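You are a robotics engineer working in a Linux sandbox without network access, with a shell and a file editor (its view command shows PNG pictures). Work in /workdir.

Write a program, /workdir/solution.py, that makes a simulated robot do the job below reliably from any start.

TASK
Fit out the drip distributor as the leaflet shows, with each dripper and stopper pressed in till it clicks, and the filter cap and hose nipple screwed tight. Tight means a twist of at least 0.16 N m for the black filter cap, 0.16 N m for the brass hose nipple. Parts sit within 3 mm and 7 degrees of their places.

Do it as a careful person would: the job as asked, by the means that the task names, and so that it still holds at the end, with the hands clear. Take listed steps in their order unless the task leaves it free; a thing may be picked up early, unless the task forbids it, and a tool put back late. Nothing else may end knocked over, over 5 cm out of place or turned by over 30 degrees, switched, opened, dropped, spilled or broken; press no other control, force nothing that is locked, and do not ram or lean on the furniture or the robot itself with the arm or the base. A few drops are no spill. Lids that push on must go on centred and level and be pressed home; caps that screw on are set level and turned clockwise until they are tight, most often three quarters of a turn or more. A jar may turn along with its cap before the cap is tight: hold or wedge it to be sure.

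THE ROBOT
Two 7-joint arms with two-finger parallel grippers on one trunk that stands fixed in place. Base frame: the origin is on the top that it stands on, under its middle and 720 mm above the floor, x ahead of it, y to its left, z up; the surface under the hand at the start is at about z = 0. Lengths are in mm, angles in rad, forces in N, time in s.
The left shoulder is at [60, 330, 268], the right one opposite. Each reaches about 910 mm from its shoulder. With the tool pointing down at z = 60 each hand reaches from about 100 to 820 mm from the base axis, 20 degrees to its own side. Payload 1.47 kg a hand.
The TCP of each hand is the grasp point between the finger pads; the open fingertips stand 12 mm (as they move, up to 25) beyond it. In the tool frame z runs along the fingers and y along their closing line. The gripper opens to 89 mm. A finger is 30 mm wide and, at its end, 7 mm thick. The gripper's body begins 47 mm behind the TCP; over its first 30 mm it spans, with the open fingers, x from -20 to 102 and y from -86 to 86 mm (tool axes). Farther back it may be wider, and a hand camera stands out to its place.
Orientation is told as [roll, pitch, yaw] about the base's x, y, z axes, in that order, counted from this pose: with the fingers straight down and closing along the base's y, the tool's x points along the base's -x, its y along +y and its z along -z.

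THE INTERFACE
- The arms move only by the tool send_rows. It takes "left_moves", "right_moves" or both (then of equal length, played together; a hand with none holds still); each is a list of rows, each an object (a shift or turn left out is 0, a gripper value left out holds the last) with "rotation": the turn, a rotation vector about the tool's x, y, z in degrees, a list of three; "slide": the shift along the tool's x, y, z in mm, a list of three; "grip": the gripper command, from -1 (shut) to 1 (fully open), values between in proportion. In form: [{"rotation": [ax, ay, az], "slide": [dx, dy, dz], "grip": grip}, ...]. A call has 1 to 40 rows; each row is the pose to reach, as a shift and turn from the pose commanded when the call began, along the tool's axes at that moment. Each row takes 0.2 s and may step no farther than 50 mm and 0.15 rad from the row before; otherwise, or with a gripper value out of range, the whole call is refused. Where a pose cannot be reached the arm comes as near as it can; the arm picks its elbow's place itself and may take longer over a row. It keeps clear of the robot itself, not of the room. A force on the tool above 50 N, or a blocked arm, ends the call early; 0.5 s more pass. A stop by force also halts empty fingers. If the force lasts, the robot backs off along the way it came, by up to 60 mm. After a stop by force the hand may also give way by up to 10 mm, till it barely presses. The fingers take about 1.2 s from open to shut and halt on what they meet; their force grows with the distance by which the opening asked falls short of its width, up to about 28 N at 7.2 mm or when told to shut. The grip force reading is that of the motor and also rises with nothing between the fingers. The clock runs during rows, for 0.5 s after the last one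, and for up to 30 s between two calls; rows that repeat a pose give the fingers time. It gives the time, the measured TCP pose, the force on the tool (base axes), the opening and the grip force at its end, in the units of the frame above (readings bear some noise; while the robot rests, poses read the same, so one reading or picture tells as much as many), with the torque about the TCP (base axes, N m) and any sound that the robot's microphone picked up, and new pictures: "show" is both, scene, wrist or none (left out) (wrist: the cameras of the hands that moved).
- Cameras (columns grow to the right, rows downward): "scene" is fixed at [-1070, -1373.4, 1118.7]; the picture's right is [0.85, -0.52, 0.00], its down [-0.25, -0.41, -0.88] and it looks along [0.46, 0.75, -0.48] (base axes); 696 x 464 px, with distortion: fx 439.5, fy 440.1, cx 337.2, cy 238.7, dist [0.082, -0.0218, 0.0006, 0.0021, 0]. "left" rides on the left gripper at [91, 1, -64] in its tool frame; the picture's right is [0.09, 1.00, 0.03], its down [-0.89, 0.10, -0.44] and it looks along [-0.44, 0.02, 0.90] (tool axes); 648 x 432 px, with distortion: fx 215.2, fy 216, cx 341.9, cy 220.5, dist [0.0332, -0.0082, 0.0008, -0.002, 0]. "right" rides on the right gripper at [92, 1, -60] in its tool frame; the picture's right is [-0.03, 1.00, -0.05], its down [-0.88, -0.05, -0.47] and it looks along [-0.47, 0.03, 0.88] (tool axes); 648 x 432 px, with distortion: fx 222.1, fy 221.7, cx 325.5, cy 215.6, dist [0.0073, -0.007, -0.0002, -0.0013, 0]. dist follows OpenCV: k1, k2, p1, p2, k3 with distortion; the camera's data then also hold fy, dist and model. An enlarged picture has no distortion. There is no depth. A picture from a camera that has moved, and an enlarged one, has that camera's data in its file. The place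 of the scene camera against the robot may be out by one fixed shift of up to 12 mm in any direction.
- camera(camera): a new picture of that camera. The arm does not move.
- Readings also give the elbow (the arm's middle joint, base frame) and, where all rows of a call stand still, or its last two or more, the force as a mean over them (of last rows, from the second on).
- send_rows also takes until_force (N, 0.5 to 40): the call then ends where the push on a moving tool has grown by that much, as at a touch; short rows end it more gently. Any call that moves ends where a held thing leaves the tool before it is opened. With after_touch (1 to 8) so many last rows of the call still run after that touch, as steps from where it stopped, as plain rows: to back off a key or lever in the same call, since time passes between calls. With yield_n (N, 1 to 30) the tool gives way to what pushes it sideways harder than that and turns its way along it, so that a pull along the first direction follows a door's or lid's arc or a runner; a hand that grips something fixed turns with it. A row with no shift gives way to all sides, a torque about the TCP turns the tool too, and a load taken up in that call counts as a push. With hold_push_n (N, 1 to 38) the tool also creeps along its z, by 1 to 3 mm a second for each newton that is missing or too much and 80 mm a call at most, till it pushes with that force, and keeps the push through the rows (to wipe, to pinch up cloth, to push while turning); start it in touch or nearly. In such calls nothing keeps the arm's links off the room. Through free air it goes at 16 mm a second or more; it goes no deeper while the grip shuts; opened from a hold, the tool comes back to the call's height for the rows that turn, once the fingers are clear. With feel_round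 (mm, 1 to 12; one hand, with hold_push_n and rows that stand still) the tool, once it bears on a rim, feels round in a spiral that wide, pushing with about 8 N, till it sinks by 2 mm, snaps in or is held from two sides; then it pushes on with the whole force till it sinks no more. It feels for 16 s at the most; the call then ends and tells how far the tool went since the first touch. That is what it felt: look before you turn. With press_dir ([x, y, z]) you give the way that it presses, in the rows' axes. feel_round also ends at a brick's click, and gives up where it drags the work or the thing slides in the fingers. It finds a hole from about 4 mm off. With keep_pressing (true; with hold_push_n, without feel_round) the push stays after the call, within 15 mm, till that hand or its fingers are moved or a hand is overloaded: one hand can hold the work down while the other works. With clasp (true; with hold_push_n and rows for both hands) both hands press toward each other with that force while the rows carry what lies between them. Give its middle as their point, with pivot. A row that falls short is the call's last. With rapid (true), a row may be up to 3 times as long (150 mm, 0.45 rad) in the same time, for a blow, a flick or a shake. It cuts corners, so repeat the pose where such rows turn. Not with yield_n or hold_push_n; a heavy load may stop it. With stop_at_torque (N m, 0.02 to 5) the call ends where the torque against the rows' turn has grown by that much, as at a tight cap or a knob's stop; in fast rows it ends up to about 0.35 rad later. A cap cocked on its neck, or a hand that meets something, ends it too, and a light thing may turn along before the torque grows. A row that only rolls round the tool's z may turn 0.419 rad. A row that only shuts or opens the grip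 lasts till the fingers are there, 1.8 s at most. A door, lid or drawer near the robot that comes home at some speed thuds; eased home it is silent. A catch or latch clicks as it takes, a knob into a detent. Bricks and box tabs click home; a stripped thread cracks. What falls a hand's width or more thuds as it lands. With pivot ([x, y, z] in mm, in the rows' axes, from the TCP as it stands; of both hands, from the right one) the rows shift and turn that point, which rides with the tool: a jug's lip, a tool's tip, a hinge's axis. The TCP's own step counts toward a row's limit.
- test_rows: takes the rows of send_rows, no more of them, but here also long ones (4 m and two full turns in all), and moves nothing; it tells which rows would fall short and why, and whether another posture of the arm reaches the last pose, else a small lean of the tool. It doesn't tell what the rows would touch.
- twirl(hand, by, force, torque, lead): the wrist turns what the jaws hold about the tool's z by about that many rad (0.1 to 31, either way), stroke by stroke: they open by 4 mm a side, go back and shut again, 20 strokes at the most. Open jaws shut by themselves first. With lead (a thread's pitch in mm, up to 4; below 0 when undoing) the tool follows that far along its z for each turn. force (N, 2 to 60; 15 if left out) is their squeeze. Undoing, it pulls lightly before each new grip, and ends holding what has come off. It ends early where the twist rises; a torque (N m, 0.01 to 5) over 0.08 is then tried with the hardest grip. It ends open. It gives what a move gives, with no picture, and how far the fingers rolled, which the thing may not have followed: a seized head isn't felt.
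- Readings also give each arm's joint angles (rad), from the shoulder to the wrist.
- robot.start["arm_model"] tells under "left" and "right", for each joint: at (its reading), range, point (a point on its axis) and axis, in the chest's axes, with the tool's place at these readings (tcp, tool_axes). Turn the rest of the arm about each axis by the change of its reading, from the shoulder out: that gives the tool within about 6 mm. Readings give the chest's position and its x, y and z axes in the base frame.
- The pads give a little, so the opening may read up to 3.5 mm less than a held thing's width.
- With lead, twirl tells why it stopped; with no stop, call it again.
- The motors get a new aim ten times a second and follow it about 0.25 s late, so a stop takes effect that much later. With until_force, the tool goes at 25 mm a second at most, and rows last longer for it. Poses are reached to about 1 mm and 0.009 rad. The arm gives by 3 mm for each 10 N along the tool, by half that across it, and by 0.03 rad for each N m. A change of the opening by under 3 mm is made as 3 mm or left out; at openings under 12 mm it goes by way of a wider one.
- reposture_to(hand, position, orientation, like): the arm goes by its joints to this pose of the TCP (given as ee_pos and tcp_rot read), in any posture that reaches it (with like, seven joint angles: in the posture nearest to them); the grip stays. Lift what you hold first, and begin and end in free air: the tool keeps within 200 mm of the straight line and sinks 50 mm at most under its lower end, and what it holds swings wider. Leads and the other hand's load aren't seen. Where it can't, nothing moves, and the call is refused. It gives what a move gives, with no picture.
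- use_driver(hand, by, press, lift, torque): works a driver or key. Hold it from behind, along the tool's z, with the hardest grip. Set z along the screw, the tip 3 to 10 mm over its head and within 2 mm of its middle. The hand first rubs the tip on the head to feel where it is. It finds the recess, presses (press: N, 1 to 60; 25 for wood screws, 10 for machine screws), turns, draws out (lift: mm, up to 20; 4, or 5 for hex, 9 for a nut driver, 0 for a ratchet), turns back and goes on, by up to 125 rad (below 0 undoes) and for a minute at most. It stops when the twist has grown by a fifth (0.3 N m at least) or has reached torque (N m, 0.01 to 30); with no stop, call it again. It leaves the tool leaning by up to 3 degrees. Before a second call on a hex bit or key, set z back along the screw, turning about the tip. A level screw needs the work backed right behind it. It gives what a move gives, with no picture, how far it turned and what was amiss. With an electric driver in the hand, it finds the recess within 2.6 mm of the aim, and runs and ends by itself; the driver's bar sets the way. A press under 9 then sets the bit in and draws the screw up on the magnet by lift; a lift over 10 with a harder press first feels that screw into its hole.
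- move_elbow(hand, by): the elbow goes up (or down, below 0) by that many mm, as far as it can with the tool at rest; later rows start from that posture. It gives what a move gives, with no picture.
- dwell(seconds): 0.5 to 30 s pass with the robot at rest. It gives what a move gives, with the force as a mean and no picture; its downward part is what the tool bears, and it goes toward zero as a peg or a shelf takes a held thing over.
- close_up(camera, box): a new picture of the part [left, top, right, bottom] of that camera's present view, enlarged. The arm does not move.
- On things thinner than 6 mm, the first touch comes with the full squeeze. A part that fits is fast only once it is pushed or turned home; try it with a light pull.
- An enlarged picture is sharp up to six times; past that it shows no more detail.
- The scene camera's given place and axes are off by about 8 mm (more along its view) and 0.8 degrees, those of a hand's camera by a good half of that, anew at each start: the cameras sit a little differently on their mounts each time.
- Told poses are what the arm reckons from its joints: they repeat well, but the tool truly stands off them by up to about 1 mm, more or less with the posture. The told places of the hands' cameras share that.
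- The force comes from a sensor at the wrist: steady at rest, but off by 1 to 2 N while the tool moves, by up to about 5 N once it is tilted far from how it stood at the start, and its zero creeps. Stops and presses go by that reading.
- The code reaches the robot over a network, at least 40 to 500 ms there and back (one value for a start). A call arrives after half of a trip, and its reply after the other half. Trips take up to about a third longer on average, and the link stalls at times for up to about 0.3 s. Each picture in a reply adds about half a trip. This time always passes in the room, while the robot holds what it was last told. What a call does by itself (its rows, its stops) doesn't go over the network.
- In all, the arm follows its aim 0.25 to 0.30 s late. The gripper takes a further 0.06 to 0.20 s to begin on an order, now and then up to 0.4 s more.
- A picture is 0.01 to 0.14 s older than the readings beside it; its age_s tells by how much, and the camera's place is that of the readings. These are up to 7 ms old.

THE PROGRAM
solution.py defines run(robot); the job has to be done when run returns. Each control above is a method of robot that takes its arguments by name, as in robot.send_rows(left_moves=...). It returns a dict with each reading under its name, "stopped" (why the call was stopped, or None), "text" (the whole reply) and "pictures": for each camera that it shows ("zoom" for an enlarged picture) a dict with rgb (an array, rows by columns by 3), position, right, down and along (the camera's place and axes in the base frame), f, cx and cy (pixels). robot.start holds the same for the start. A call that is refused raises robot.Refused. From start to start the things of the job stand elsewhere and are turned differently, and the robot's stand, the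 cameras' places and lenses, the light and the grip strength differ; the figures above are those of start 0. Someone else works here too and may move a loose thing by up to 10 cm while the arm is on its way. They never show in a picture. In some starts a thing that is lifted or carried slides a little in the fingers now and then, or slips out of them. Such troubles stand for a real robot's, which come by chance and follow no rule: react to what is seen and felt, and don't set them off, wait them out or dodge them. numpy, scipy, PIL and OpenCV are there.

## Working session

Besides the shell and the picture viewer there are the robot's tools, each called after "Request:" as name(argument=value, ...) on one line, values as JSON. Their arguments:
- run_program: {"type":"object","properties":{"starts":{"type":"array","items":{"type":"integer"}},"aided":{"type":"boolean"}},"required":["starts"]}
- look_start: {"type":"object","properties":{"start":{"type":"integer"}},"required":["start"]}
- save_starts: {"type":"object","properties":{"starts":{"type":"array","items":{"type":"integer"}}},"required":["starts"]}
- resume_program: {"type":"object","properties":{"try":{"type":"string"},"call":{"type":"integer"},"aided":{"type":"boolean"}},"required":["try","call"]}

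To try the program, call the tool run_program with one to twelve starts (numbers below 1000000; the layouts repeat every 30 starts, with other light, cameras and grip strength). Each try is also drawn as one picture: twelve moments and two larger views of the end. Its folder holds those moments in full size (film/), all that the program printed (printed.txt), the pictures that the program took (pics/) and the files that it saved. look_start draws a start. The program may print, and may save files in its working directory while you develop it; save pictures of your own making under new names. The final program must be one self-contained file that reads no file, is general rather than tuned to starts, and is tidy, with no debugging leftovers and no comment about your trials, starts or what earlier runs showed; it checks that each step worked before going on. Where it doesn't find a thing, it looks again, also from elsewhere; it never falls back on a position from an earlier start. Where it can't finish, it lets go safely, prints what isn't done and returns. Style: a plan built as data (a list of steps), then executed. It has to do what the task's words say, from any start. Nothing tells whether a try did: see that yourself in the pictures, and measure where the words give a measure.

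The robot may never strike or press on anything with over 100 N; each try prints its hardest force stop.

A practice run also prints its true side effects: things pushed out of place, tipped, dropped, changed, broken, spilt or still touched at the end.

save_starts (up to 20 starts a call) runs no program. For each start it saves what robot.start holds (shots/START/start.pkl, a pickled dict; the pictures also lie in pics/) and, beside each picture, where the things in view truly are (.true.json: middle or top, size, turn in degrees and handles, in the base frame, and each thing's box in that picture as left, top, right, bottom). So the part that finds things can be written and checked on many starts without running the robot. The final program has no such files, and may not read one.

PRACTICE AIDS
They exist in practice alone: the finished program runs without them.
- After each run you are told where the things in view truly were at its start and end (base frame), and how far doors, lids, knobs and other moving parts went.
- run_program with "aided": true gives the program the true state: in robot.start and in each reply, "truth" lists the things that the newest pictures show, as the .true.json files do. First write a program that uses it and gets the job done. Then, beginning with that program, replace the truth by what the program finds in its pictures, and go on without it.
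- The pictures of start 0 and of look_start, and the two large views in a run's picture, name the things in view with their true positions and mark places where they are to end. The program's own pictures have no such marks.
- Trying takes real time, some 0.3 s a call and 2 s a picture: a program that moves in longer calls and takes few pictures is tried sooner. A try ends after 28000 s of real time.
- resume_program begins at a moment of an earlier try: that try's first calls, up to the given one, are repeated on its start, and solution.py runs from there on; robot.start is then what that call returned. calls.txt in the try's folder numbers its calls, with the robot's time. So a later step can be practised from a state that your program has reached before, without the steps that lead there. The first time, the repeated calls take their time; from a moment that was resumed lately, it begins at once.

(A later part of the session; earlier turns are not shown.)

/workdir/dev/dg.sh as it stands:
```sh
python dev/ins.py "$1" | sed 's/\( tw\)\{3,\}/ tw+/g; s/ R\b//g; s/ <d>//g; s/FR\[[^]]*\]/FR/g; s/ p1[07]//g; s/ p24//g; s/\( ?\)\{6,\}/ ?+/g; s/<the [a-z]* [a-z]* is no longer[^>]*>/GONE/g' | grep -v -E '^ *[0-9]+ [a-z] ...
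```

```bash
cd /workdir; sh dev/dg.sh '049*' 400
```

```text
049_start153
 372 mesh filter ?+ |l d30 t34. H-0.51
 754 red dripper |r r90 skew88 <the right hand fell short> laid |l d-37 t5.1 snap
 995 red dripper |r r-90 laid |r d-45 GONE ? |l r90 laid |r d-30 t12.9 FR snap
 1188 blue dripper |r r60 laid |l d50 t10.3 FR H0.98 p15 p22 snap p28
 1516 white stopper |l r-90 laid |l r-90 laid |l d-30 t8.4 H1.22 p15 p22 snap p28
 1784 END 304 MB 187.24
049_start154
 130 hose nipple |l d-37 t13.1 FR tw+ <the left hand fell short> H0.46
 622 red dripper |r r-110 skew72 GONE ? |r r70 skew88 laid |r d-30 t14.1 snap FR
 945 blue dripper |l r-90 STOP <the fingers met something on their way t> |l r130 skew88 laid |l d-30 t14.3 FR snap
 1127 blue dripper |l d-37 t6.7 H2.69 p15 p22 snap p28
 1517 END 305 MB 138.5
049_start155
 640 red dripper |l r90 laid |r d-37 t12.6 FR snap pop H1.75 p15 snap p22
 790 red dripper |r d-37 t10.2 FR H1.75 p15 snap p22
 1428 white stopper |r r-90 laid |r r90 laid |l d-30 t5.1 snap
 1757 END 301 MB 151.24
049_start156
 695 red dripper |r r150 skew35 laid ? |r d-37 t9.6 <the red dripper did not go into its seat> t13.4 snap FR
 1140 blue dripper |r d-30 <the fingers missed the blue dripper> |r d-30 t6.9 snap
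 1417 white stopper |r r-120 laid |r d-37 <the fingers missed the white stopper> ? |r r-120 laid |r d-37 t5.5 snap
 1583 END 301 MB 178.48
049_start159
 1273 white stopper |r r90 laid |r d-37 t14.3 FR H2.59 p15 snap p22
 1535 END 309 MB 145.22
049_start160
 338 mesh filter ? ? ? |l d0 t30.3 H-0.87
 593 red dripper |l r-60 laid |l d-30 t11.6 FR H0.98 p15 p22 p28 snap p33
 912 blue dripper |l s20 |r r-90 laid |l d65 t11.8 FR snap
 1076 blue dripper ? |l r-90 skew-72 <the fingers missed the blue dripper> |l r-90 skew35 B |l r90 skew-35 B |l r70 skew-88 laid |l d65 t5.1 H0.38 p15 p22 snap p28
 1653 END 301 MB 160.15
049_start161
 1074 green dripper |l r-120 laid |r d-30 <the right hand fell short> <the right hand fell short> <the right hand fell short> B t13.7 FR snap
 1220 white stopper |r r90 laid |l d-30 t12.3 FR H1.2 p15 p22 snap p28
 1445 END 301 MB 143.69
049_start162
 149 hose nipple |r d-45 GONE ? |r r-75 STOP <the right hand was stopped: stopped in r> |l r-110 skew72 laid |r d-45 t14.5 FR tw+ H0.57
 1020 red dripper |r d57 t13.4 FR H2.42 p15 p22 snap p28
 1345 green dripper |r d-45 t16.5 FR <the green dripper did not go into its se> t14.8 FR snap
 1740 END 303 MB 140.54
049_start163
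 688 red dripper |r s0 |r r-90 laid |l d-30 t10.7 FR snap
 1237 blue dripper |r r-90 skew35 laid |l d-30 t9.6 <the blue dripper did not go into its sea> t11. FR snap
 1379 green dripper |r r135 laid |l d-30 t10.8 FR H2.47 p15 p22 p28 p33 snap p38
 1555 white stopper |r r90 skew-72 STOP <the right hand was stopped: stopped in r> ? |r r-90 laid |l d-30 t13.1 FR snap
 1910 END 301 MB 170.25
```

```bash
cd /workdir && cat src/60_survey.py src/65_find.py src/80_handle.py
```

```text
# ---------------------------------------------------------------- looking round

FIRST_LOOKS = ((330, 330, 0), (400, 70, -10), (170, 70, -120), (330, 500, 20))  # x, y, heading
SURVEY_HEIGHT = 480.0
KIT_STRETCH = 680.0  # farther from the distributor the table is not charted well enough to go low
STAND = (lathe((14, 65)), slab((-95, -50), (-42, 42), 55), slab((-86, 81), (-65.5, 65.5), 0))


class Bench:
    """Both arms, and what they have seen of the table."""

    def __init__(self, robot):
        self.room, readings = Room(), dict(robot.start)
        self.arms = left, right = [Arm(robot, side, readings, self.room) for side in ("left", "right")]
        left.other, right.other = right, left
        self.views, self.distributor = [], None
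        self.room.set_heights(TALLEST * self.away_from_the_arms)
        for arm in self.arms:
            self.room.solids += [arm.base + piece for piece in STAND]
            self.room.stands |= footprint(arm.base + np.vstack(STAND), MAP_STEP)

    @property
    def away_from_the_arms(self):
        return ~np.any([self.room.near(arm.base, 210) for arm in self.arms], axis=0)

    @property
    def clicked(self):
        return any(arm.clicked for arm in self.arms)

    def listen(self):
        """Forget the sounds heard so far."""
        for arm in self.arms:
            arm.heard = ""

    def use(self, arm):
        """Give one arm the room by parking the other."""
        arm.other.travel(arm.other.rest)
        return arm

    def first_looks(self):
        """Pictures from high over anything that may stand on the table."""
        for arm in self.arms:
            arm.move(shifted(arm.tool, UP * max(0.0, 400 - arm.tool[2, 3])), 40)
            arm.grip(FULL_OPENING)
        order = sorted(self.arms, key=lambda arm: -arm.outward * arm.tool[1, 3])
        for arm, looks in zip(order * 2, [FIRST_LOOKS[:1]] * 2 + [FIRST_LOOKS[1:]] * 2):
            for x, y, heading in looks:
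                eye = np.array([x, y * arm.outward, SURVEY_HEIGHT])
                with suppress(NoWay):
                    arm.travel_to_any([arm.looking(eye + UP * rise, heading * arm.outward + aside)
                                       for rise in (0, 30) for aside in (0, -20, 20, -40, 40)])
                    self.views.append(arm.settled().look())

    def chart(self):
        """Calibrate the cameras and map the table from the pictures taken so far."""
        for arm in self.arms:
            calibrate([view for view in self.views if view.mount is arm.mount])
        self.room.table = table_height(self.views)
        self.room.set_heights(carve_heights(self.views, self.room.table))
        self.distributor = spot_distributor(self.views, self.room.table)

    def choose_rests(self):
        """An idle arm waits high up, turned well aside if the work is on its side."""
        for arm in self.arms:
            wanted = 110 if arm.outward * self.distributor.frame[1, 3] > -100 else 35
            headings = arm.outward * np.array([10, 35, 70, 110])
            postures, index = arm.chain.solve(np.array([
                pose(attitude(h), arm.base + 330 * direction(h) + UP * 440) for h in headings]))
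            cost = (np.abs(np.abs(headings[index]) - wanted) / 20 + arm.chain.strain(postures)
                    + np.abs(postures[:, 4]) + np.maximum(0, 25 - arm.clearance(postures)))
            arm.rest = postures[cost.argmin()]

    def look_at(self, point, eye, earlier=(), favourite=None):
        """Bring the handier arm's camera near `eye`, with an open view of a point; gives the arm."""
        offers = []
        for arm in sorted(self.arms, key=lambda arm: (arm is not favourite, norm(arm.base - eye))):
            if not offers or offers[0][0] > 3:
                cost, posture = arm.viewpoint(point, eye, earlier)
                offers.append((cost + 2 * len(offers), posture, arm))
        _, posture, arm = min(offers, key=lambda offer: offer[0])
        if posture is None:
            raise Trouble("neither camera gets a view of the place")
        self.use(arm).travel(posture)
        if arm.opening < FULL_OPENING - 3:
            arm.grip(FULL_OPENING)
        return arm.settled()

    def sweep(self, height=400.0, shift=0.0):
        """Pictures of the table all round the distributor."""
        views = []
        for x, y in ((380, 400), (120, 400), (120, 60), (420, 130), (420, -150), (400, -430), (120, -330)):
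            point = np.array([x, self.distributor.frame[1, 3] + y + shift, self.room.table])
            with suppress(Trouble):
                views.append(self.look_at(point, point + UP * height).look())
        return views

    def measure_distributor(self):
        """Find the distributor and the rack beside it exactly, from three places."""
        rough, arm, zooms, rack_zooms = self.distributor, None, [], []
        for along in (40, -170, 170):
            arm = self.look_at(rough.point([0, along / 2, 40]), rough.point([50, along, 310]),
                               [view.pose[:3, 3] for view in zooms], arm)
            self.views.append(arm.look())
            zooms.append(arm.close_up(rough.point([0, 48, 50]), 320))
            rack_zooms.append(arm.close_up(rough.point([15, -190, 17]), 280))
        found = fit_holes(rough, zooms, 30, range(-8, 9, 2), range(-12, 13, 3))
        if found.match < 0.4:
            raise Trouble("the distributor's ports were not found")
        rack = Body(RACK_HOLES, pose(found.frame[:3, :3], found.point([15, -190, 0])), found.scale)
        rack = fit_holes(rack, rack_zooms[1::-1], 60, range(-16, 17, 2), (0,))
        self.distributor = found
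        self.room.table = (self.room.table + found.frame[2, 3]) / 2
        self.room.carved = carve_heights(self.views, self.room.table)
        self.room.shunned = self.away_from_the_arms & (np.abs(self.room.grid[..., 1] - found.frame[1, 3]) > KIT_STRETCH)
        self.room.add_solid(replace(found, pieces=HOUSING))
        if rack.match > 0.3:
            self.room.add_solid(replace(rack, pieces=RACK))

    def survey(self):
        self.first_looks()
        self.chart()
        self.choose_rests()
        self.views += self.sweep()
        self.chart()
        self.measure_distributor()

    def inspect(self, point, span, side=0.0, apart=85.0):
        """Enlarged and plain pictures of a place, from two sides."""
        arm, zooms, views = None, [], []
        for aside in (0, apart):
            eye = point + UP * 235 + aside * direction(side)
            arm = self.look_at(point, eye, [view.pose[:3, 3] for view in views], arm)
            views.append(arm.look())
            zooms.append(arm.close_up(point, span))
        return zooms, views


class Finder:
    """Keeps the places where loose parts may lie, and goes to look at them."""

    def __init__(self, bench):
        self.bench, self.leads, self.checked = bench, {}, []

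    def leads_for(self, kind):
        if kind.name not in self.leads:
            self.leads[kind.name] = []
            self.gather(kind, self.bench.views, fallen=False)
        return self.leads[kind.name]

    def gather(self, kind, views, around=None, fallen=True):
        """Add the leads that some pictures give, near the kit or within a hand's view of a point."""
        bench, leads = self.bench, self.leads_for(kind)
        for score, place in likely_places(kind, views, bench.room, bench.distributor.scale, fallen):
            if around is None:
                score *= 1 if abs(place[1] - bench.distributor.frame[1, 3]) < 520 else 0.3
            elif norm(place - around) > 260:
                continue
            if map_at(bench.room.shunned, place):
                continue
            known = [*self.checked, *bench.room.fitted[:, :3], *(other for _, other in leads)]
            if all(norm((place - other)[:2]) > 14 for other in known):
                leads.append((score, place))

    def expect(self, kind, place):
        self.leads_for(kind).append((np.inf, place))

    def examine(self, kind, place, side):
        bench, leads = self.bench, self.leads_for(kind)
        self.checked.append(place)
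        zooms, views = bench.inspect(place, 80 + 20 * (kind.tilts[0] == 90), side)
        part = identify(kind, zooms, place, bench.distributor.scale, bench.room.table)
        if part and kind is CAP and abs(part.axis[2]) < 0.4:  # only a look at an end tells which is open
            zooms, _ = bench.inspect(part.middle, 100, heading_of(part.axis) % 180, 130)
            part = identify(kind, zooms, part.middle, bench.distributor.scale, bench.room.table)
        if part is None or any(norm(bench.room.fitted[:, :3] - part.middle) < 12):
            self.gather(kind, views, place)
            return None
        leads.append((kind.contrast, place))
        leads[:] = [lead for lead in leads if norm((lead[1] - part.middle)[:2]) > 16]
        return part

    def find(self, kind):
        """A loose part of a kind, measured exactly; the table is searched anew if need be."""
        leads = self.leads_for(kind)
        for attempt, sweep in enumerate((None, (380, 0), (300, -130), (340, 130), (400, -260), (400, 260))):
            self.checked = []
            if sweep:
                leads.clear()
                self.gather(kind, self.bench.sweep(*sweep) or self.bench.views)
            for _ in range(10):
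                leads.sort(key=lambda lead: lead[0])
                with suppress(Trouble):
                    part = self.examine(kind, leads.pop()[1], 100 * attempt) if leads else None
                    if part:
                        return part
        raise Failure(f"no loose {kind.name} was found")


# ---------------------------------------------------------------- taking and placing parts

FITTING_LEANS = (-45, -37, -30, -15, 0, 15, 30, 40, 50, 57, 65)
TURNING_LEANS = range(-165, 181, 15)
SKEWS = (18, 35, 55, 72, 88)


@dataclass
class Hold:
    """A part in a hand; `part` is given in the tool's axes."""
    arm: Arm
    kind: Kind
    part: Body
    width: float
    tilt: float

    @property
    def body(self):
        return replace(self.part, frame=self.arm.tool @ self.part.frame)

    @property
    def offers(self):
        return [(self.arm, Grasps(self.width, np.linalg.inv(self.part.frame)[None], np.zeros(1)))]

    @property
    def square(self):
        return abs(self.part.axis[1]) < 0.15

    def measure(self, beyond=0.0):
        """See how the part sits, and note it if it has moved beyond so far; gives how far it sank."""
        tool, body = self.arm.tool, self.body
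        view = self.arm.close_up(body.middle, 30 + self.kind.head - self.kind.foot)
        end_on = body.facing(view) > 0.96  # a slide does not show then
        slides = (0,) if end_on else (0, *np.arange(10, np.ptp(self.kind.waist[:2]) - 9, 5))
        variants = [body.changed(np.array([0, 0, -slide, *(tool[:3, 1] * pitch * (1 + slide / 20)), 0]))
                    for slide in slides for pitch in range(-21, 22, 6)]
        seen = sighted(self.kind, view, body, (1.2, 0.5, 0.15, 0.4, 3, 0.4, 0), 9, variants)
        if seen and abs(to_local(tool, seen.middle)[1]) < 2 and norm(seen.vertices - body.vertices).max() > beyond:
            self.part = replace(seen, frame=np.linalg.inv(tool) @ seen.frame)
        return body.middle[2] - self.body.middle[2]

    def tool_for(self, goal):
        """The tool pose, turned least from the present one, that stands the part at a goal."""
        rotation = turn(np.cross(self.body.axis, UP)) @ self.arm.tool[:3, :3]
        return pose(rotation, goal.frame[:3, 3] - rotation @ self.part.frame[:3, 3])


def stands_in(part, goal, proud):
    off = part.middle - goal.middle
    return part.axis[2] > 0.97 and norm(off[:2]) < 4 and off[2] < proud + 2


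class Handler:
    """Brings loose parts to their seats, laying them down in between if they lie awkwardly."""

    def __init__(self, bench):
        self.bench, self.room, self.finder = bench, bench.room, Finder(bench)
        self.scale, self.hold = bench.distributor.scale, None

    def choose(self, kind, part, offers, detour):
        """The stance for taking a part: fit for its seat, unless a detour is much the cheaper."""
        best = best_stance(offers, part)
        for skew in (0, *SKEWS):
            if best.cost > detour + (5.5 if skew else 2.5):
                grasps = (skew_grasps(kind, self.scale, skew) if skew
                          else side_grasps(kind, self.scale, TURNING_LEANS))
                other = best_stance([(arm, grasps) for arm in self.bench.arms], part)
                if other.cost + detour < best.cost:
                    best = replace(other, cost=other.cost + detour, direct=False)
        return best

    def approach(self, choice, *arguments):
        """Hover over the best stance that a choice gives and the robot agrees to; else None."""
        for _ in range(25):
            stance = choice(*arguments)
            if stance.arm is None:
                break
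            arm = self.bench.use(stance.arm)
            if self.hold is None and abs(arm.opening - stance.opening) > 1.5:
                arm.grip(stance.opening)
            arm.barred.append(stance.tool)
            if arm.reaches(stance.tool) and arm.reaches(shifted(stance.tool, UP * HOVER)):
                arm.travel(stance.posture)
                arm.barred.pop()
                return stance
        return None

    def take(self, kind, stance):
        arm, part = stance.arm, stance.body
        self.room.missed.append(stance.tool)
        arm.move(shifted(stance.tool, UP * 45))
        view = arm.close_up(part.middle, 45 + kind.head - kind.foot)
        seen = sighted(kind, view, part, (2, 2, 0.1, 0, 0, 4, 0), 8, level=True,
                       screened=self.room.screened(view, part.middle))
        if seen is None or norm(seen.middle - part.middle) > 7 or stands_out(kind, seen, view) < kind.contrast / 3:
            raise Trouble(f"the {kind.name} is no longer where it was")
        target = seen.frame @ np.linalg.inv(part.frame) @ stance.tool
        arm.move(shifted(target, UP * 34))
        if arm.feel(target, 5):
            if arm.tool[2, 3] - target[2, 3] > 2.5:
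                raise Trouble(f"the fingers met something on their way to the {kind.name}")
            arm.rise(0.5)
        arm.grip(0)
        arm.rise(HOVER)
        if arm.opening < 3:
            raise Trouble(f"the fingers missed the {kind.name}")
        held = replace(seen, frame=np.linalg.inv(target) @ seen.frame)
        self.hold = Hold(arm, kind, held, stance.width, elevation_of(seen.axis))
        arm.load = np.array([[*held.point(UP * z), kind.waist[2]] for z in (kind.foot + 6, kind.head - 6)])
        self.room.missed.pop()
        self.room.mark(part, present=False)

    def pick_up(self, kind, stance):
        """Take a part; tells whether it is held in a way that is fit for its seat."""
        self.take(kind, stance)
        as_planned = 0.83 < stance.arm.opening / stance.width < 1.1
        if self.hold.square and as_planned and self.hold.measure(beyond=4) > 8:
            self.room.missed.append(stance.tool)
            self.set_down()
            raise Trouble(f"the {kind.name} slid in the fingers")
        return stance.direct and as_planned

    def shove(self, kind, part):
        """Push a part that cannot be taken where it lies into the open, with shut fingers."""
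        stance = self.approach(best_shove, self.bench.arms, part)
        if stance is None:
            raise Trouble(f"neither hand gets at the {kind.name}")
        arm = stance.arm
        self.room.missed.append(stance.tool)
        arm.move(shifted(stance.tool, UP * 40))
        if arm.feel(stance.tool, 4):
            arm.rise(1)
        arm.feel(shifted(arm.tool, stance.body.middle - part.middle), 6)
        arm.rise(HOVER)
        self.finder.expect(kind, part.middle)
        self.finder.expect(kind, stance.body.middle)

    def let_go(self, opening):
        arm, self.hold = self.hold.arm, None
        arm.load = np.zeros((0, 4))
        arm.grip(opening)

    def clear_spots(self, *near):
        """Free places on the table, well apart, the handiest first."""
        room, grid = self.room, self.room.grid[::6, ::6] + UP * self.room.table
        free = distance_to((room.margined > 5) | room.stands, MAP_STEP)[::6, ::6]
        cost = (sum(norm(grid - point) for point in near) / 150 + np.maximum(0, 60 - free) / 8
                + sum(np.maximum(0, 220 - norm(grid - arm.base)) for arm in self.bench.arms) / 25)
        cost[(free < 24) | (np.abs(grid[..., 0] - 290) > 200)] = np.inf
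        while np.isfinite(cost.min()):
            spot = grid.reshape(-1, 3)[cost.argmin()]
            yield cost.min(), spot.astype(float)
            cost[norm(grid - spot) < 70] = np.inf

    def resting_place(self, offers):
        """The stance for leaving the held part a little over a free place."""
        hold, best = self.hold, NO_STANCE
        tilts = dict.fromkeys((hold.kind.tilts[0], 0, hold.tilt))
        for tilt, lift in itertools.product(tilts, (2, 7, 14)):
            spots = self.clear_spots(hold.body.middle, self.bench.distributor.frame[:3, 3])
            headings = range(0, 360, 360 if tilt == 90 else 45)
            for (price, spot), heading in itertools.product(itertools.islice(spots, 9), headings):
                if price / 2 + 4.8 < best.cost:
                    body = hold.kind.placed(spot, direction(heading, tilt), self.scale)
                    stance = best_stance(hold.offers, resting(body, spot[2] + lift), LEAVING)
                    body, cost = resting(body, spot[2]), price / 2 + stance.cost
                    if cost + 3.5 < best.cost:
                        cost += min(20, best_stance(offers, body).cost)
                        best = replace(stance, cost=cost) if cost < best.cost else best
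            if best.arm:
                break
        return best

    def lay_down(self, offers):
        """Put the held part on a free place, turned so that it can be taken for its seat."""
        kind, stance = self.hold.kind, self.approach(self.resting_place, offers)
        if stance is None:
            raise Trouble(f"there is no place to lay the {kind.name} down")
        arm, place = stance.arm, resting(stance.body, self.room.table)
        arm.move(shifted(stance.tool, UP * 20))
        arm.feel(shifted(stance.tool, place.middle - stance.body.middle - UP * 4), 3, 2.5)
        self.let_go(arm.opening + 9)
        self.room.mark(place, present=True)
        self.finder.expect(kind, place.middle)
        arm.rise(HOVER)

    def set_down(self):
        """Lower the held part onto whatever is below it, and leave it there."""
        arm = self.hold.arm
        arm.feel(shifted(arm.tool, UP * (self.room.table - arm.tool[2, 3])), 3, 2.5)
        self.let_go(arm.opening + 9)
        arm.rise(HOVER)

    def put_aside(self):
        """Let go safely of a part that is still held: on a free place, else straight below."""
        if self.hold:
            with suppress(Trouble):
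                self.lay_down([])
        if self.hold:
            self.set_down()

    def seat_as_seen(self, seat, goal):
        """The goal, moved to where the carrying hand's camera sees the seat's bore."""
        bore = replace(self.bench.distributor, pieces=(seat.rim(seat.bore),))
        view = self.hold.arm.close_up(bore.middle, 40 + 2 * seat.wall)
        hidden = hand_mask(view, view.opening).astype(np.uint8)
        fill_hull(hidden, view.project(self.hold.body.vertices))
        seen = refine(bore, [(view, -blurred(brightness(view), 1.0), hidden > 0)], (1, 1, 0.7, 0, 0, 0, 0))
        change = seen.middle - bore.middle
        return goal.moved_to(goal.middle + change * (seen.match > 0.5 and norm(change) < 3.5))

    def set_in(self, seat, stance, proud):
        """Lower the held part into its seat, until it stands no more than `proud` too high."""
        hold, arm, goal = self.hold, stance.arm, stance.body
        clear = 4 - hold.kind.foot * self.scale
        aside = -22 * unit(stance.tool[:3, 0] * [1, 1, 0]) * (stance.tool[2, 0] > 0.2)
        arm.move(shifted(stance.tool, UP * max(40, clear + 12) + aside))
        hold.measure()
        target = hold.tool_for(self.seat_as_seen(seat, goal))
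        arm.move(shifted(target, UP * max(30, clear)))
        if arm.feel(shifted(target, UP * clear), 5):
            raise Trouble("the hand met something over the seat")
        arm.move(shifted(target, UP * clear), within=0.3)
        self.bench.listen()
        arm.feel(shifted(target, -UP * 4), 4, 2)
        if arm.tool[2, 3] - target[2, 3] > clear - 7.5:
            arm.push_down(9, 2, feel_round=4)
        if arm.tool[2, 3] - target[2, 3] > proud or arm.opening < 3:
            raise Trouble(f"the {hold.kind.name} did not go into its seat")

    def regain(self):
        """After a mishap: hands up and clear, and see whether the part is still held."""
        for arm in self.bench.arms:
            if arm.tool[2, 3] < self.room.table + 125:
                with suppress(Trouble):
                    arm.rise(min(HOVER, self.room.table + 125 - arm.tool[2, 3]))
        if self.hold and self.hold.arm.settled().opening < 3:
            self.finder.expect(self.hold.kind, resting(self.hold.body, self.room.table).middle)
            self.let_go(FULL_OPENING)

    def bring(self, kind, seat, goal, proud):
        """Find a part and stand it in its seat; a hand still holds it, unless it was found there."""
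        grasps, detour, tries, misses = side_grasps(kind, self.scale, FITTING_LEANS), 3.0, 0, 0
        for _ in range(20):
            offers, part = list(offers_for(self.bench.arms, goal, grasps)), None
            try:
                if self.hold is None:
                    part, misses = self.finder.find(kind), misses + 1
                    if stands_in(part, goal, proud):
                        return None
                    stance = misses % 4 and self.approach(self.choose, kind, part, offers, detour)
                    if not stance:
                        self.shove(kind, part)
                        continue
                    tries = 2 if self.pick_up(kind, stance) else 0
                    part, misses = None, 0
                tries -= 1
                stance = tries >= 0 and self.approach(best_stance, self.hold.offers, goal, LEAVING)
                if stance:
                    return self.set_in(seat, stance, proud)
                self.lay_down(offers)
                detour *= 1.6
            except Trouble:
                if part:
                    self.finder.expect(kind, part.middle)
                self.regain()
        raise Failure(f"the {kind.name} could not be brought to its seat")
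```

```bash
cd /workdir && for s in 153 154 155 159 160 161 162 163; do echo == $s; grep -E 'push|height|HEARD|check' runs/049_start$s/log.txt | grep -B7 -A0 'push 15' | cut -c1-110; done | head -120; grep -h STOP runs/049*/log.txt | cut -c1-260
```

```text
== 153
1318   push 9 {'feel_round': 4} [200.4 392.   62.8] [ -7.6 -11.2   9.7] [-0.1, -0.5, -0.8]
1321   push 10 {} [200.5 392.   62.8] [ -7.5 -11.2   9.7] {}
1323   push 17 {} [200.2 391.7  62.5] [-1.2 -2.7 16.1] {}
1325   push 24 {} [200.  391.2  62.1] [ 0.2 -0.5 24.4] {}
1327   push 24 {} [200.  391.2  62.1] [ 0.2 -0.6 24.2] {}
1333   check [-3.1 -0.9  0.8] [-1.   1.3 -1.2] m0.80 s0.59 #69
1352   height 0.98
1355   push 15 {} [191.2 412.1  92.1] [-0.8 -0.5 14.1] {}
--
1516   check [-1.2  0.7  0.6] [ 0.3  0.7 -0.3] m0.78 s0.66 #84
1621   push 10 {} [213.9 366.1  69.5] [-2.6  0.3 11.1] {}
1623   push 17 {} [213.9 366.2  69.4] [-2.7 -1.  17.3] {}
1626   push 24 {} [214.1 366.2  69.2] [-4.1 -1.3 24.1] {}
1628   push 24 {} [214.  366.1  69.3] [-2.8  0.8 23.5] {}
1633   check [-0.9  0.9 -1.9] [ 0.2  0.  -0.1] m0.73 s0.23 #96
1647   height 1.22
1649   push 15 {} [195.3 366.8  83.9] [-3.4 -0.1 15.5] {}
== 154
1127   check [-1.4  0.1 -1. ] [-0.2  0.4  0.1] m0.62 s0.51 #48
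1182   push 10 {} [226.5 214.5  65.4] [-2.6  1.5 10.9] {}
1184   push 17 {} [226.5 214.3  65.2] [-3.9  2.7 17.9] {}
1186   push 24 {} [226.3 214.2  65.1] [-0.7  3.4 23.2] {}
1188   push 24 {} [226.4 214.2  65.1] [-2.4  1.2 23.2] {}
1194   check [-2.8  0.1 -1.6] [ 0.4  0.5 -0.3] m0.81 s0.94 #54
1212   height 2.69
1214   push 15 {} [221.4 235.6  90.6] [-2.9 -5.5 14.9] {}
== 155
749   push 10 {} [239.  422.5  60.1] [-1.5 -8.1  9.8] {}
752   push 17 {} [239.  422.2  59.7] [ -2.2 -10.   17.5] {}
754   HEARD snap send_rows
754   push 24 {} [239.1 422.2  58.4] [-2.  -7.2 23.5] {}
757   HEARD pop send_rows
761   check [-1.2 -0.4 -1.8] [ 0.5  0.3 -0.5] m0.78 s0.95 #28
783   height 1.75
785   push 15 {} [227.8 442.8  87.1] [-1.5 -1.9 15.4] {}
--
861   push 9 {'feel_round': 4} [215.6 339.6  59.7] [-0.4 -0.4  0.8] [0.7, -0.9, -1.6]
863   push 10 {} [215.8 339.8  59.3] [-1.7 -5.7  9.4] {}
866   push 17 {} [215.7 339.9  58.7] [-1.6 -6.2 16.5] {}
868   push 24 {} [215.5 340.2  58.3] [-1.8 -8.8 24.5] {}
870   push 24 {} [215.5 339.9  58.4] [-0.8 -2.1 24.2] {}
876   check [-0.9 -0.1 -1.6] [-0.2  0.7  0.1] m0.75 s0.90 #34
907   height 1.75
910   push 15 {} [196.1 352.3  87. ] [-2.3 -0.8 14.9] {}
== 159
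1378   push 9 {'feel_round': 4} [ 221.6 -283.7   70.4] [0.4 0.1 0.4] [-2.7, -0.3, -4.9]
1380   push 10 {} [ 221.7 -283.6   70.1] [-2.3 -0.5 10.8] {}
1382   push 17 {} [ 221.8 -283.5   70.1] [-2.3 -2.3 16.9] {}
1385   push 24 {} [ 221.8 -283.7   69.4] [-3.2  0.7 23.5] {}
1387   push 24 {} [ 221.7 -283.7   68.1] [-1.5 -1.  21.8] {}
1393   check [-2.3 -0.1 -1.7] [-0.2  0.1  0.2] m0.64 s0.34 #74
1406   height 2.59
1408   push 15 {} [ 205.9 -283.6   82.8] [-1.8 -1.2 15.4] {}
== 160
695   push 9 {'feel_round': 4} [340.2 424.   65.3] [-1.  -0.9  8.4] [0.6, 1.7, -0.6]
698   push 10 {} [340.2 423.9  65.3] [-1.2 -1.   8.4] {}
700   push 17 {} [340.4 423.9  65.1] [-2.5  0.1 17. ] {}
702   push 24 {} [340.4 424.   65. ] [-3.  -1.5 22.6] {}
704   push 24 {} [340.4 423.8  65. ] [-2.1  0.6 21.8] {}
710   check [-2.1  0.5 -0.5] [-0.1  0.5  0. ] m0.80 s0.84 #30
718   height 0.98
720   push 15 {} [323.  428.5  91.9] [-5.2 -2.  16.6] {}
--
1076   check [-0.7  0.5 -0.2] [0.  0.1 0. ] m1.00 s0.52 #55
1231   push 10 {} [247.4 275.8  59.2] [ 2.7 -0.2 10. ] {}
1234   push 17 {} [247.7 275.5  59. ] [-1.2 -2.1 16.5] {}
1236   push 24 {} [247.6 275.4  58.7] [ 0.6 -1.1 22.6] {}
1238   push 24 {} [247.6 275.3  58.6] [ 0.6 -1.3 25.1] {}
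1243   check [ 0.1 -0.  -1. ] [ 0.  -0.1  0. ] m1.00 s0.61 #66
1266   height 0.38
1268   push 15 {} [258.2 295.4  91.6] [-0.9 -3.4 13.1] {}
== 161
1339   push 9 {'feel_round': 4} [283.9 437.4  63.6] [  3.7 -14.    7. ] [0.3, -1.0, -0.4]
1341   push 10 {} [284.  437.5  63.4] [  2.7 -15.2  12.5] {}
1344   push 17 {} [284.1 437.3  63.2] [-0.3 -9.1 19. ] {}
1346   push 24 {} [284.3 437.   63.1] [-1.1 -3.9 22.1] {}
1348   push 24 {} [284.6 437.   62.9] [-1.4 -1.2 24.4] {}
1354   check [-1.   1.1 -1.8] [-0.2 -0.4  0.2] m0.72 s0.71 #77
1363   height 1.2
1365   push 15 {} [263.7 439.5  78.7] [-4.1 -5.6 16.8] {}
== 162
1095   push 9 {'feel_round': 4} [ 301.2 -452.5   64.9] [-2.9 -2.5  7.8] [-0.4, 0.4, -0.4]
1098   push 10 {} [ 301.2 -452.5   64.8] [-2.9 -2.7 10.1] {}
1100   push 17 {} [ 301.2 -452.6   64.6] [ 0.4 -2.2 15.7] {}
1103   push 24 {} [ 301.2 -452.6   64.4] [-1.6 -0.2 23.7] {}
1105   push 24 {} [ 301.1 -452.6   64.3] [ 0.7 -0.9 23.8] {}
1112   check [ 0.9 -0.2 -0. ] [-0.1 -0.1 -0.1] m1.00 s0.76 #40
1126   height 2.42
1129   push 15 {} [ 313.7 -436.3  100.3] [-3.1  2.3 16.6] {}
== 163
1512   push 9 {'feel_round': 4} [ 328.1 -197.2   62.8] [0.7 0.3 9.6] [-0.6, 1.3, 0.1]
1514   push 10 {} [ 328.2 -197.2   62.8] [0.7 0.2 9.4] {}
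1516   push 17 {} [ 328.4 -197.3   62.6] [-0.4  3.4 16.6] {}
1519   push 24 {} [ 328.6 -197.4   62.4] [-1.2  4.9 24.1] {}
1521   push 24 {} [ 328.6 -197.3   62.4] [-1.4  3.1 23.6] {}
1528   check [-2.2 -0.6 -0.9] [-0.1  0.6  0.1] m0.79 s0.41 #75
1539   height 2.47
1542   push 15 {} [ 310.5 -200.4   88.2] [-2.5  5.2 14.6] {}
985   STOP send_rows stopped in row 9 (left hand): the arm was blocked (arm near the robot's body); the commanded pose is now the measured one [-1.   0.6 -0.6]
228   STOP send_rows stopped in row 6 (right hand): the held thing left the tool; the commanded pose is now the measured one [0.  0.3 0.1]
1614   STOP send_rows stopped in row 2 (right hand): the held thing left the tool; the commanded pose is now the measured one [ 0.8  0.3 -0.7]
```

```bash
cd /workdir && grep -h HEARD runs/0[34]*/log.txt | awk '{$1="";print}' | sort | uniq -c | sort -rn | head; grep -B3 -A2 'HEARD.*pop' runs/0[34]*/log.txt | cut -c1-170 | head -60
```

```text
    367  HEARD snap send_rows
     19  HEARD thud send_rows
      3  HEARD pop send_rows
      1  HEARD thud, thud, thud, thud send_rows
      1  HEARD thud, thud, thud send_rows
      1  HEARD thud, thud send_rows
      1  HEARD snap dwell
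runs/039_start42/log.txt-729   push 17 {} [ 251.6 -409.8   63.2] [-5.7 -1.9 16.9] {}
runs/039_start42/log.txt-731   HEARD snap send_rows
runs/039_start42/log.txt-731   push 24 {} [ 251.4 -409.5   62.7] [-3.1 -0.7 24.9] {}
runs/039_start42/log.txt:734   HEARD pop send_rows
runs/039_start42/log.txt-736   check [ 0.1 -1.5 -0.2] [0.3 0.1 0.4] m0.99 s0.71 #34
runs/039_start42/log.txt-736 STEP red dripper at the back port 4
--
runs/041_start50/log.txt-1264   push 17 {} [310.3 325.9  53.2] [-3.  -7.7 18.2] {}
runs/041_start50/log.txt-1267   HEARD snap send_rows
runs/041_start50/log.txt-1267   push 24 {} [310.3 326.   52.4] [-1.6 -6.5 25.9] {}
runs/041_start50/log.txt:1270   HEARD pop send_rows
runs/041_start50/log.txt-1274   check [2.  0.3 0.6] [-0.1 -0.3 -0.2] m0.99 s0.79 #55
runs/041_start50/log.txt-1290   over left -60 0
--
runs/049_start155/log.txt-752   push 17 {} [239.  422.2  59.7] [ -2.2 -10.   17.5] {}
runs/049_start155/log.txt-754   HEARD snap send_rows
runs/049_start155/log.txt-754   push 24 {} [239.1 422.2  58.4] [-2.  -7.2 23.5] {}
runs/049_start155/log.txt:757   HEARD pop send_rows
runs/049_start155/log.txt-761   check [-1.2 -0.4 -1.8] [ 0.5  0.3 -0.5] m0.78 s0.95 #28
runs/049_start155/log.txt-779   over left 45 0
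```

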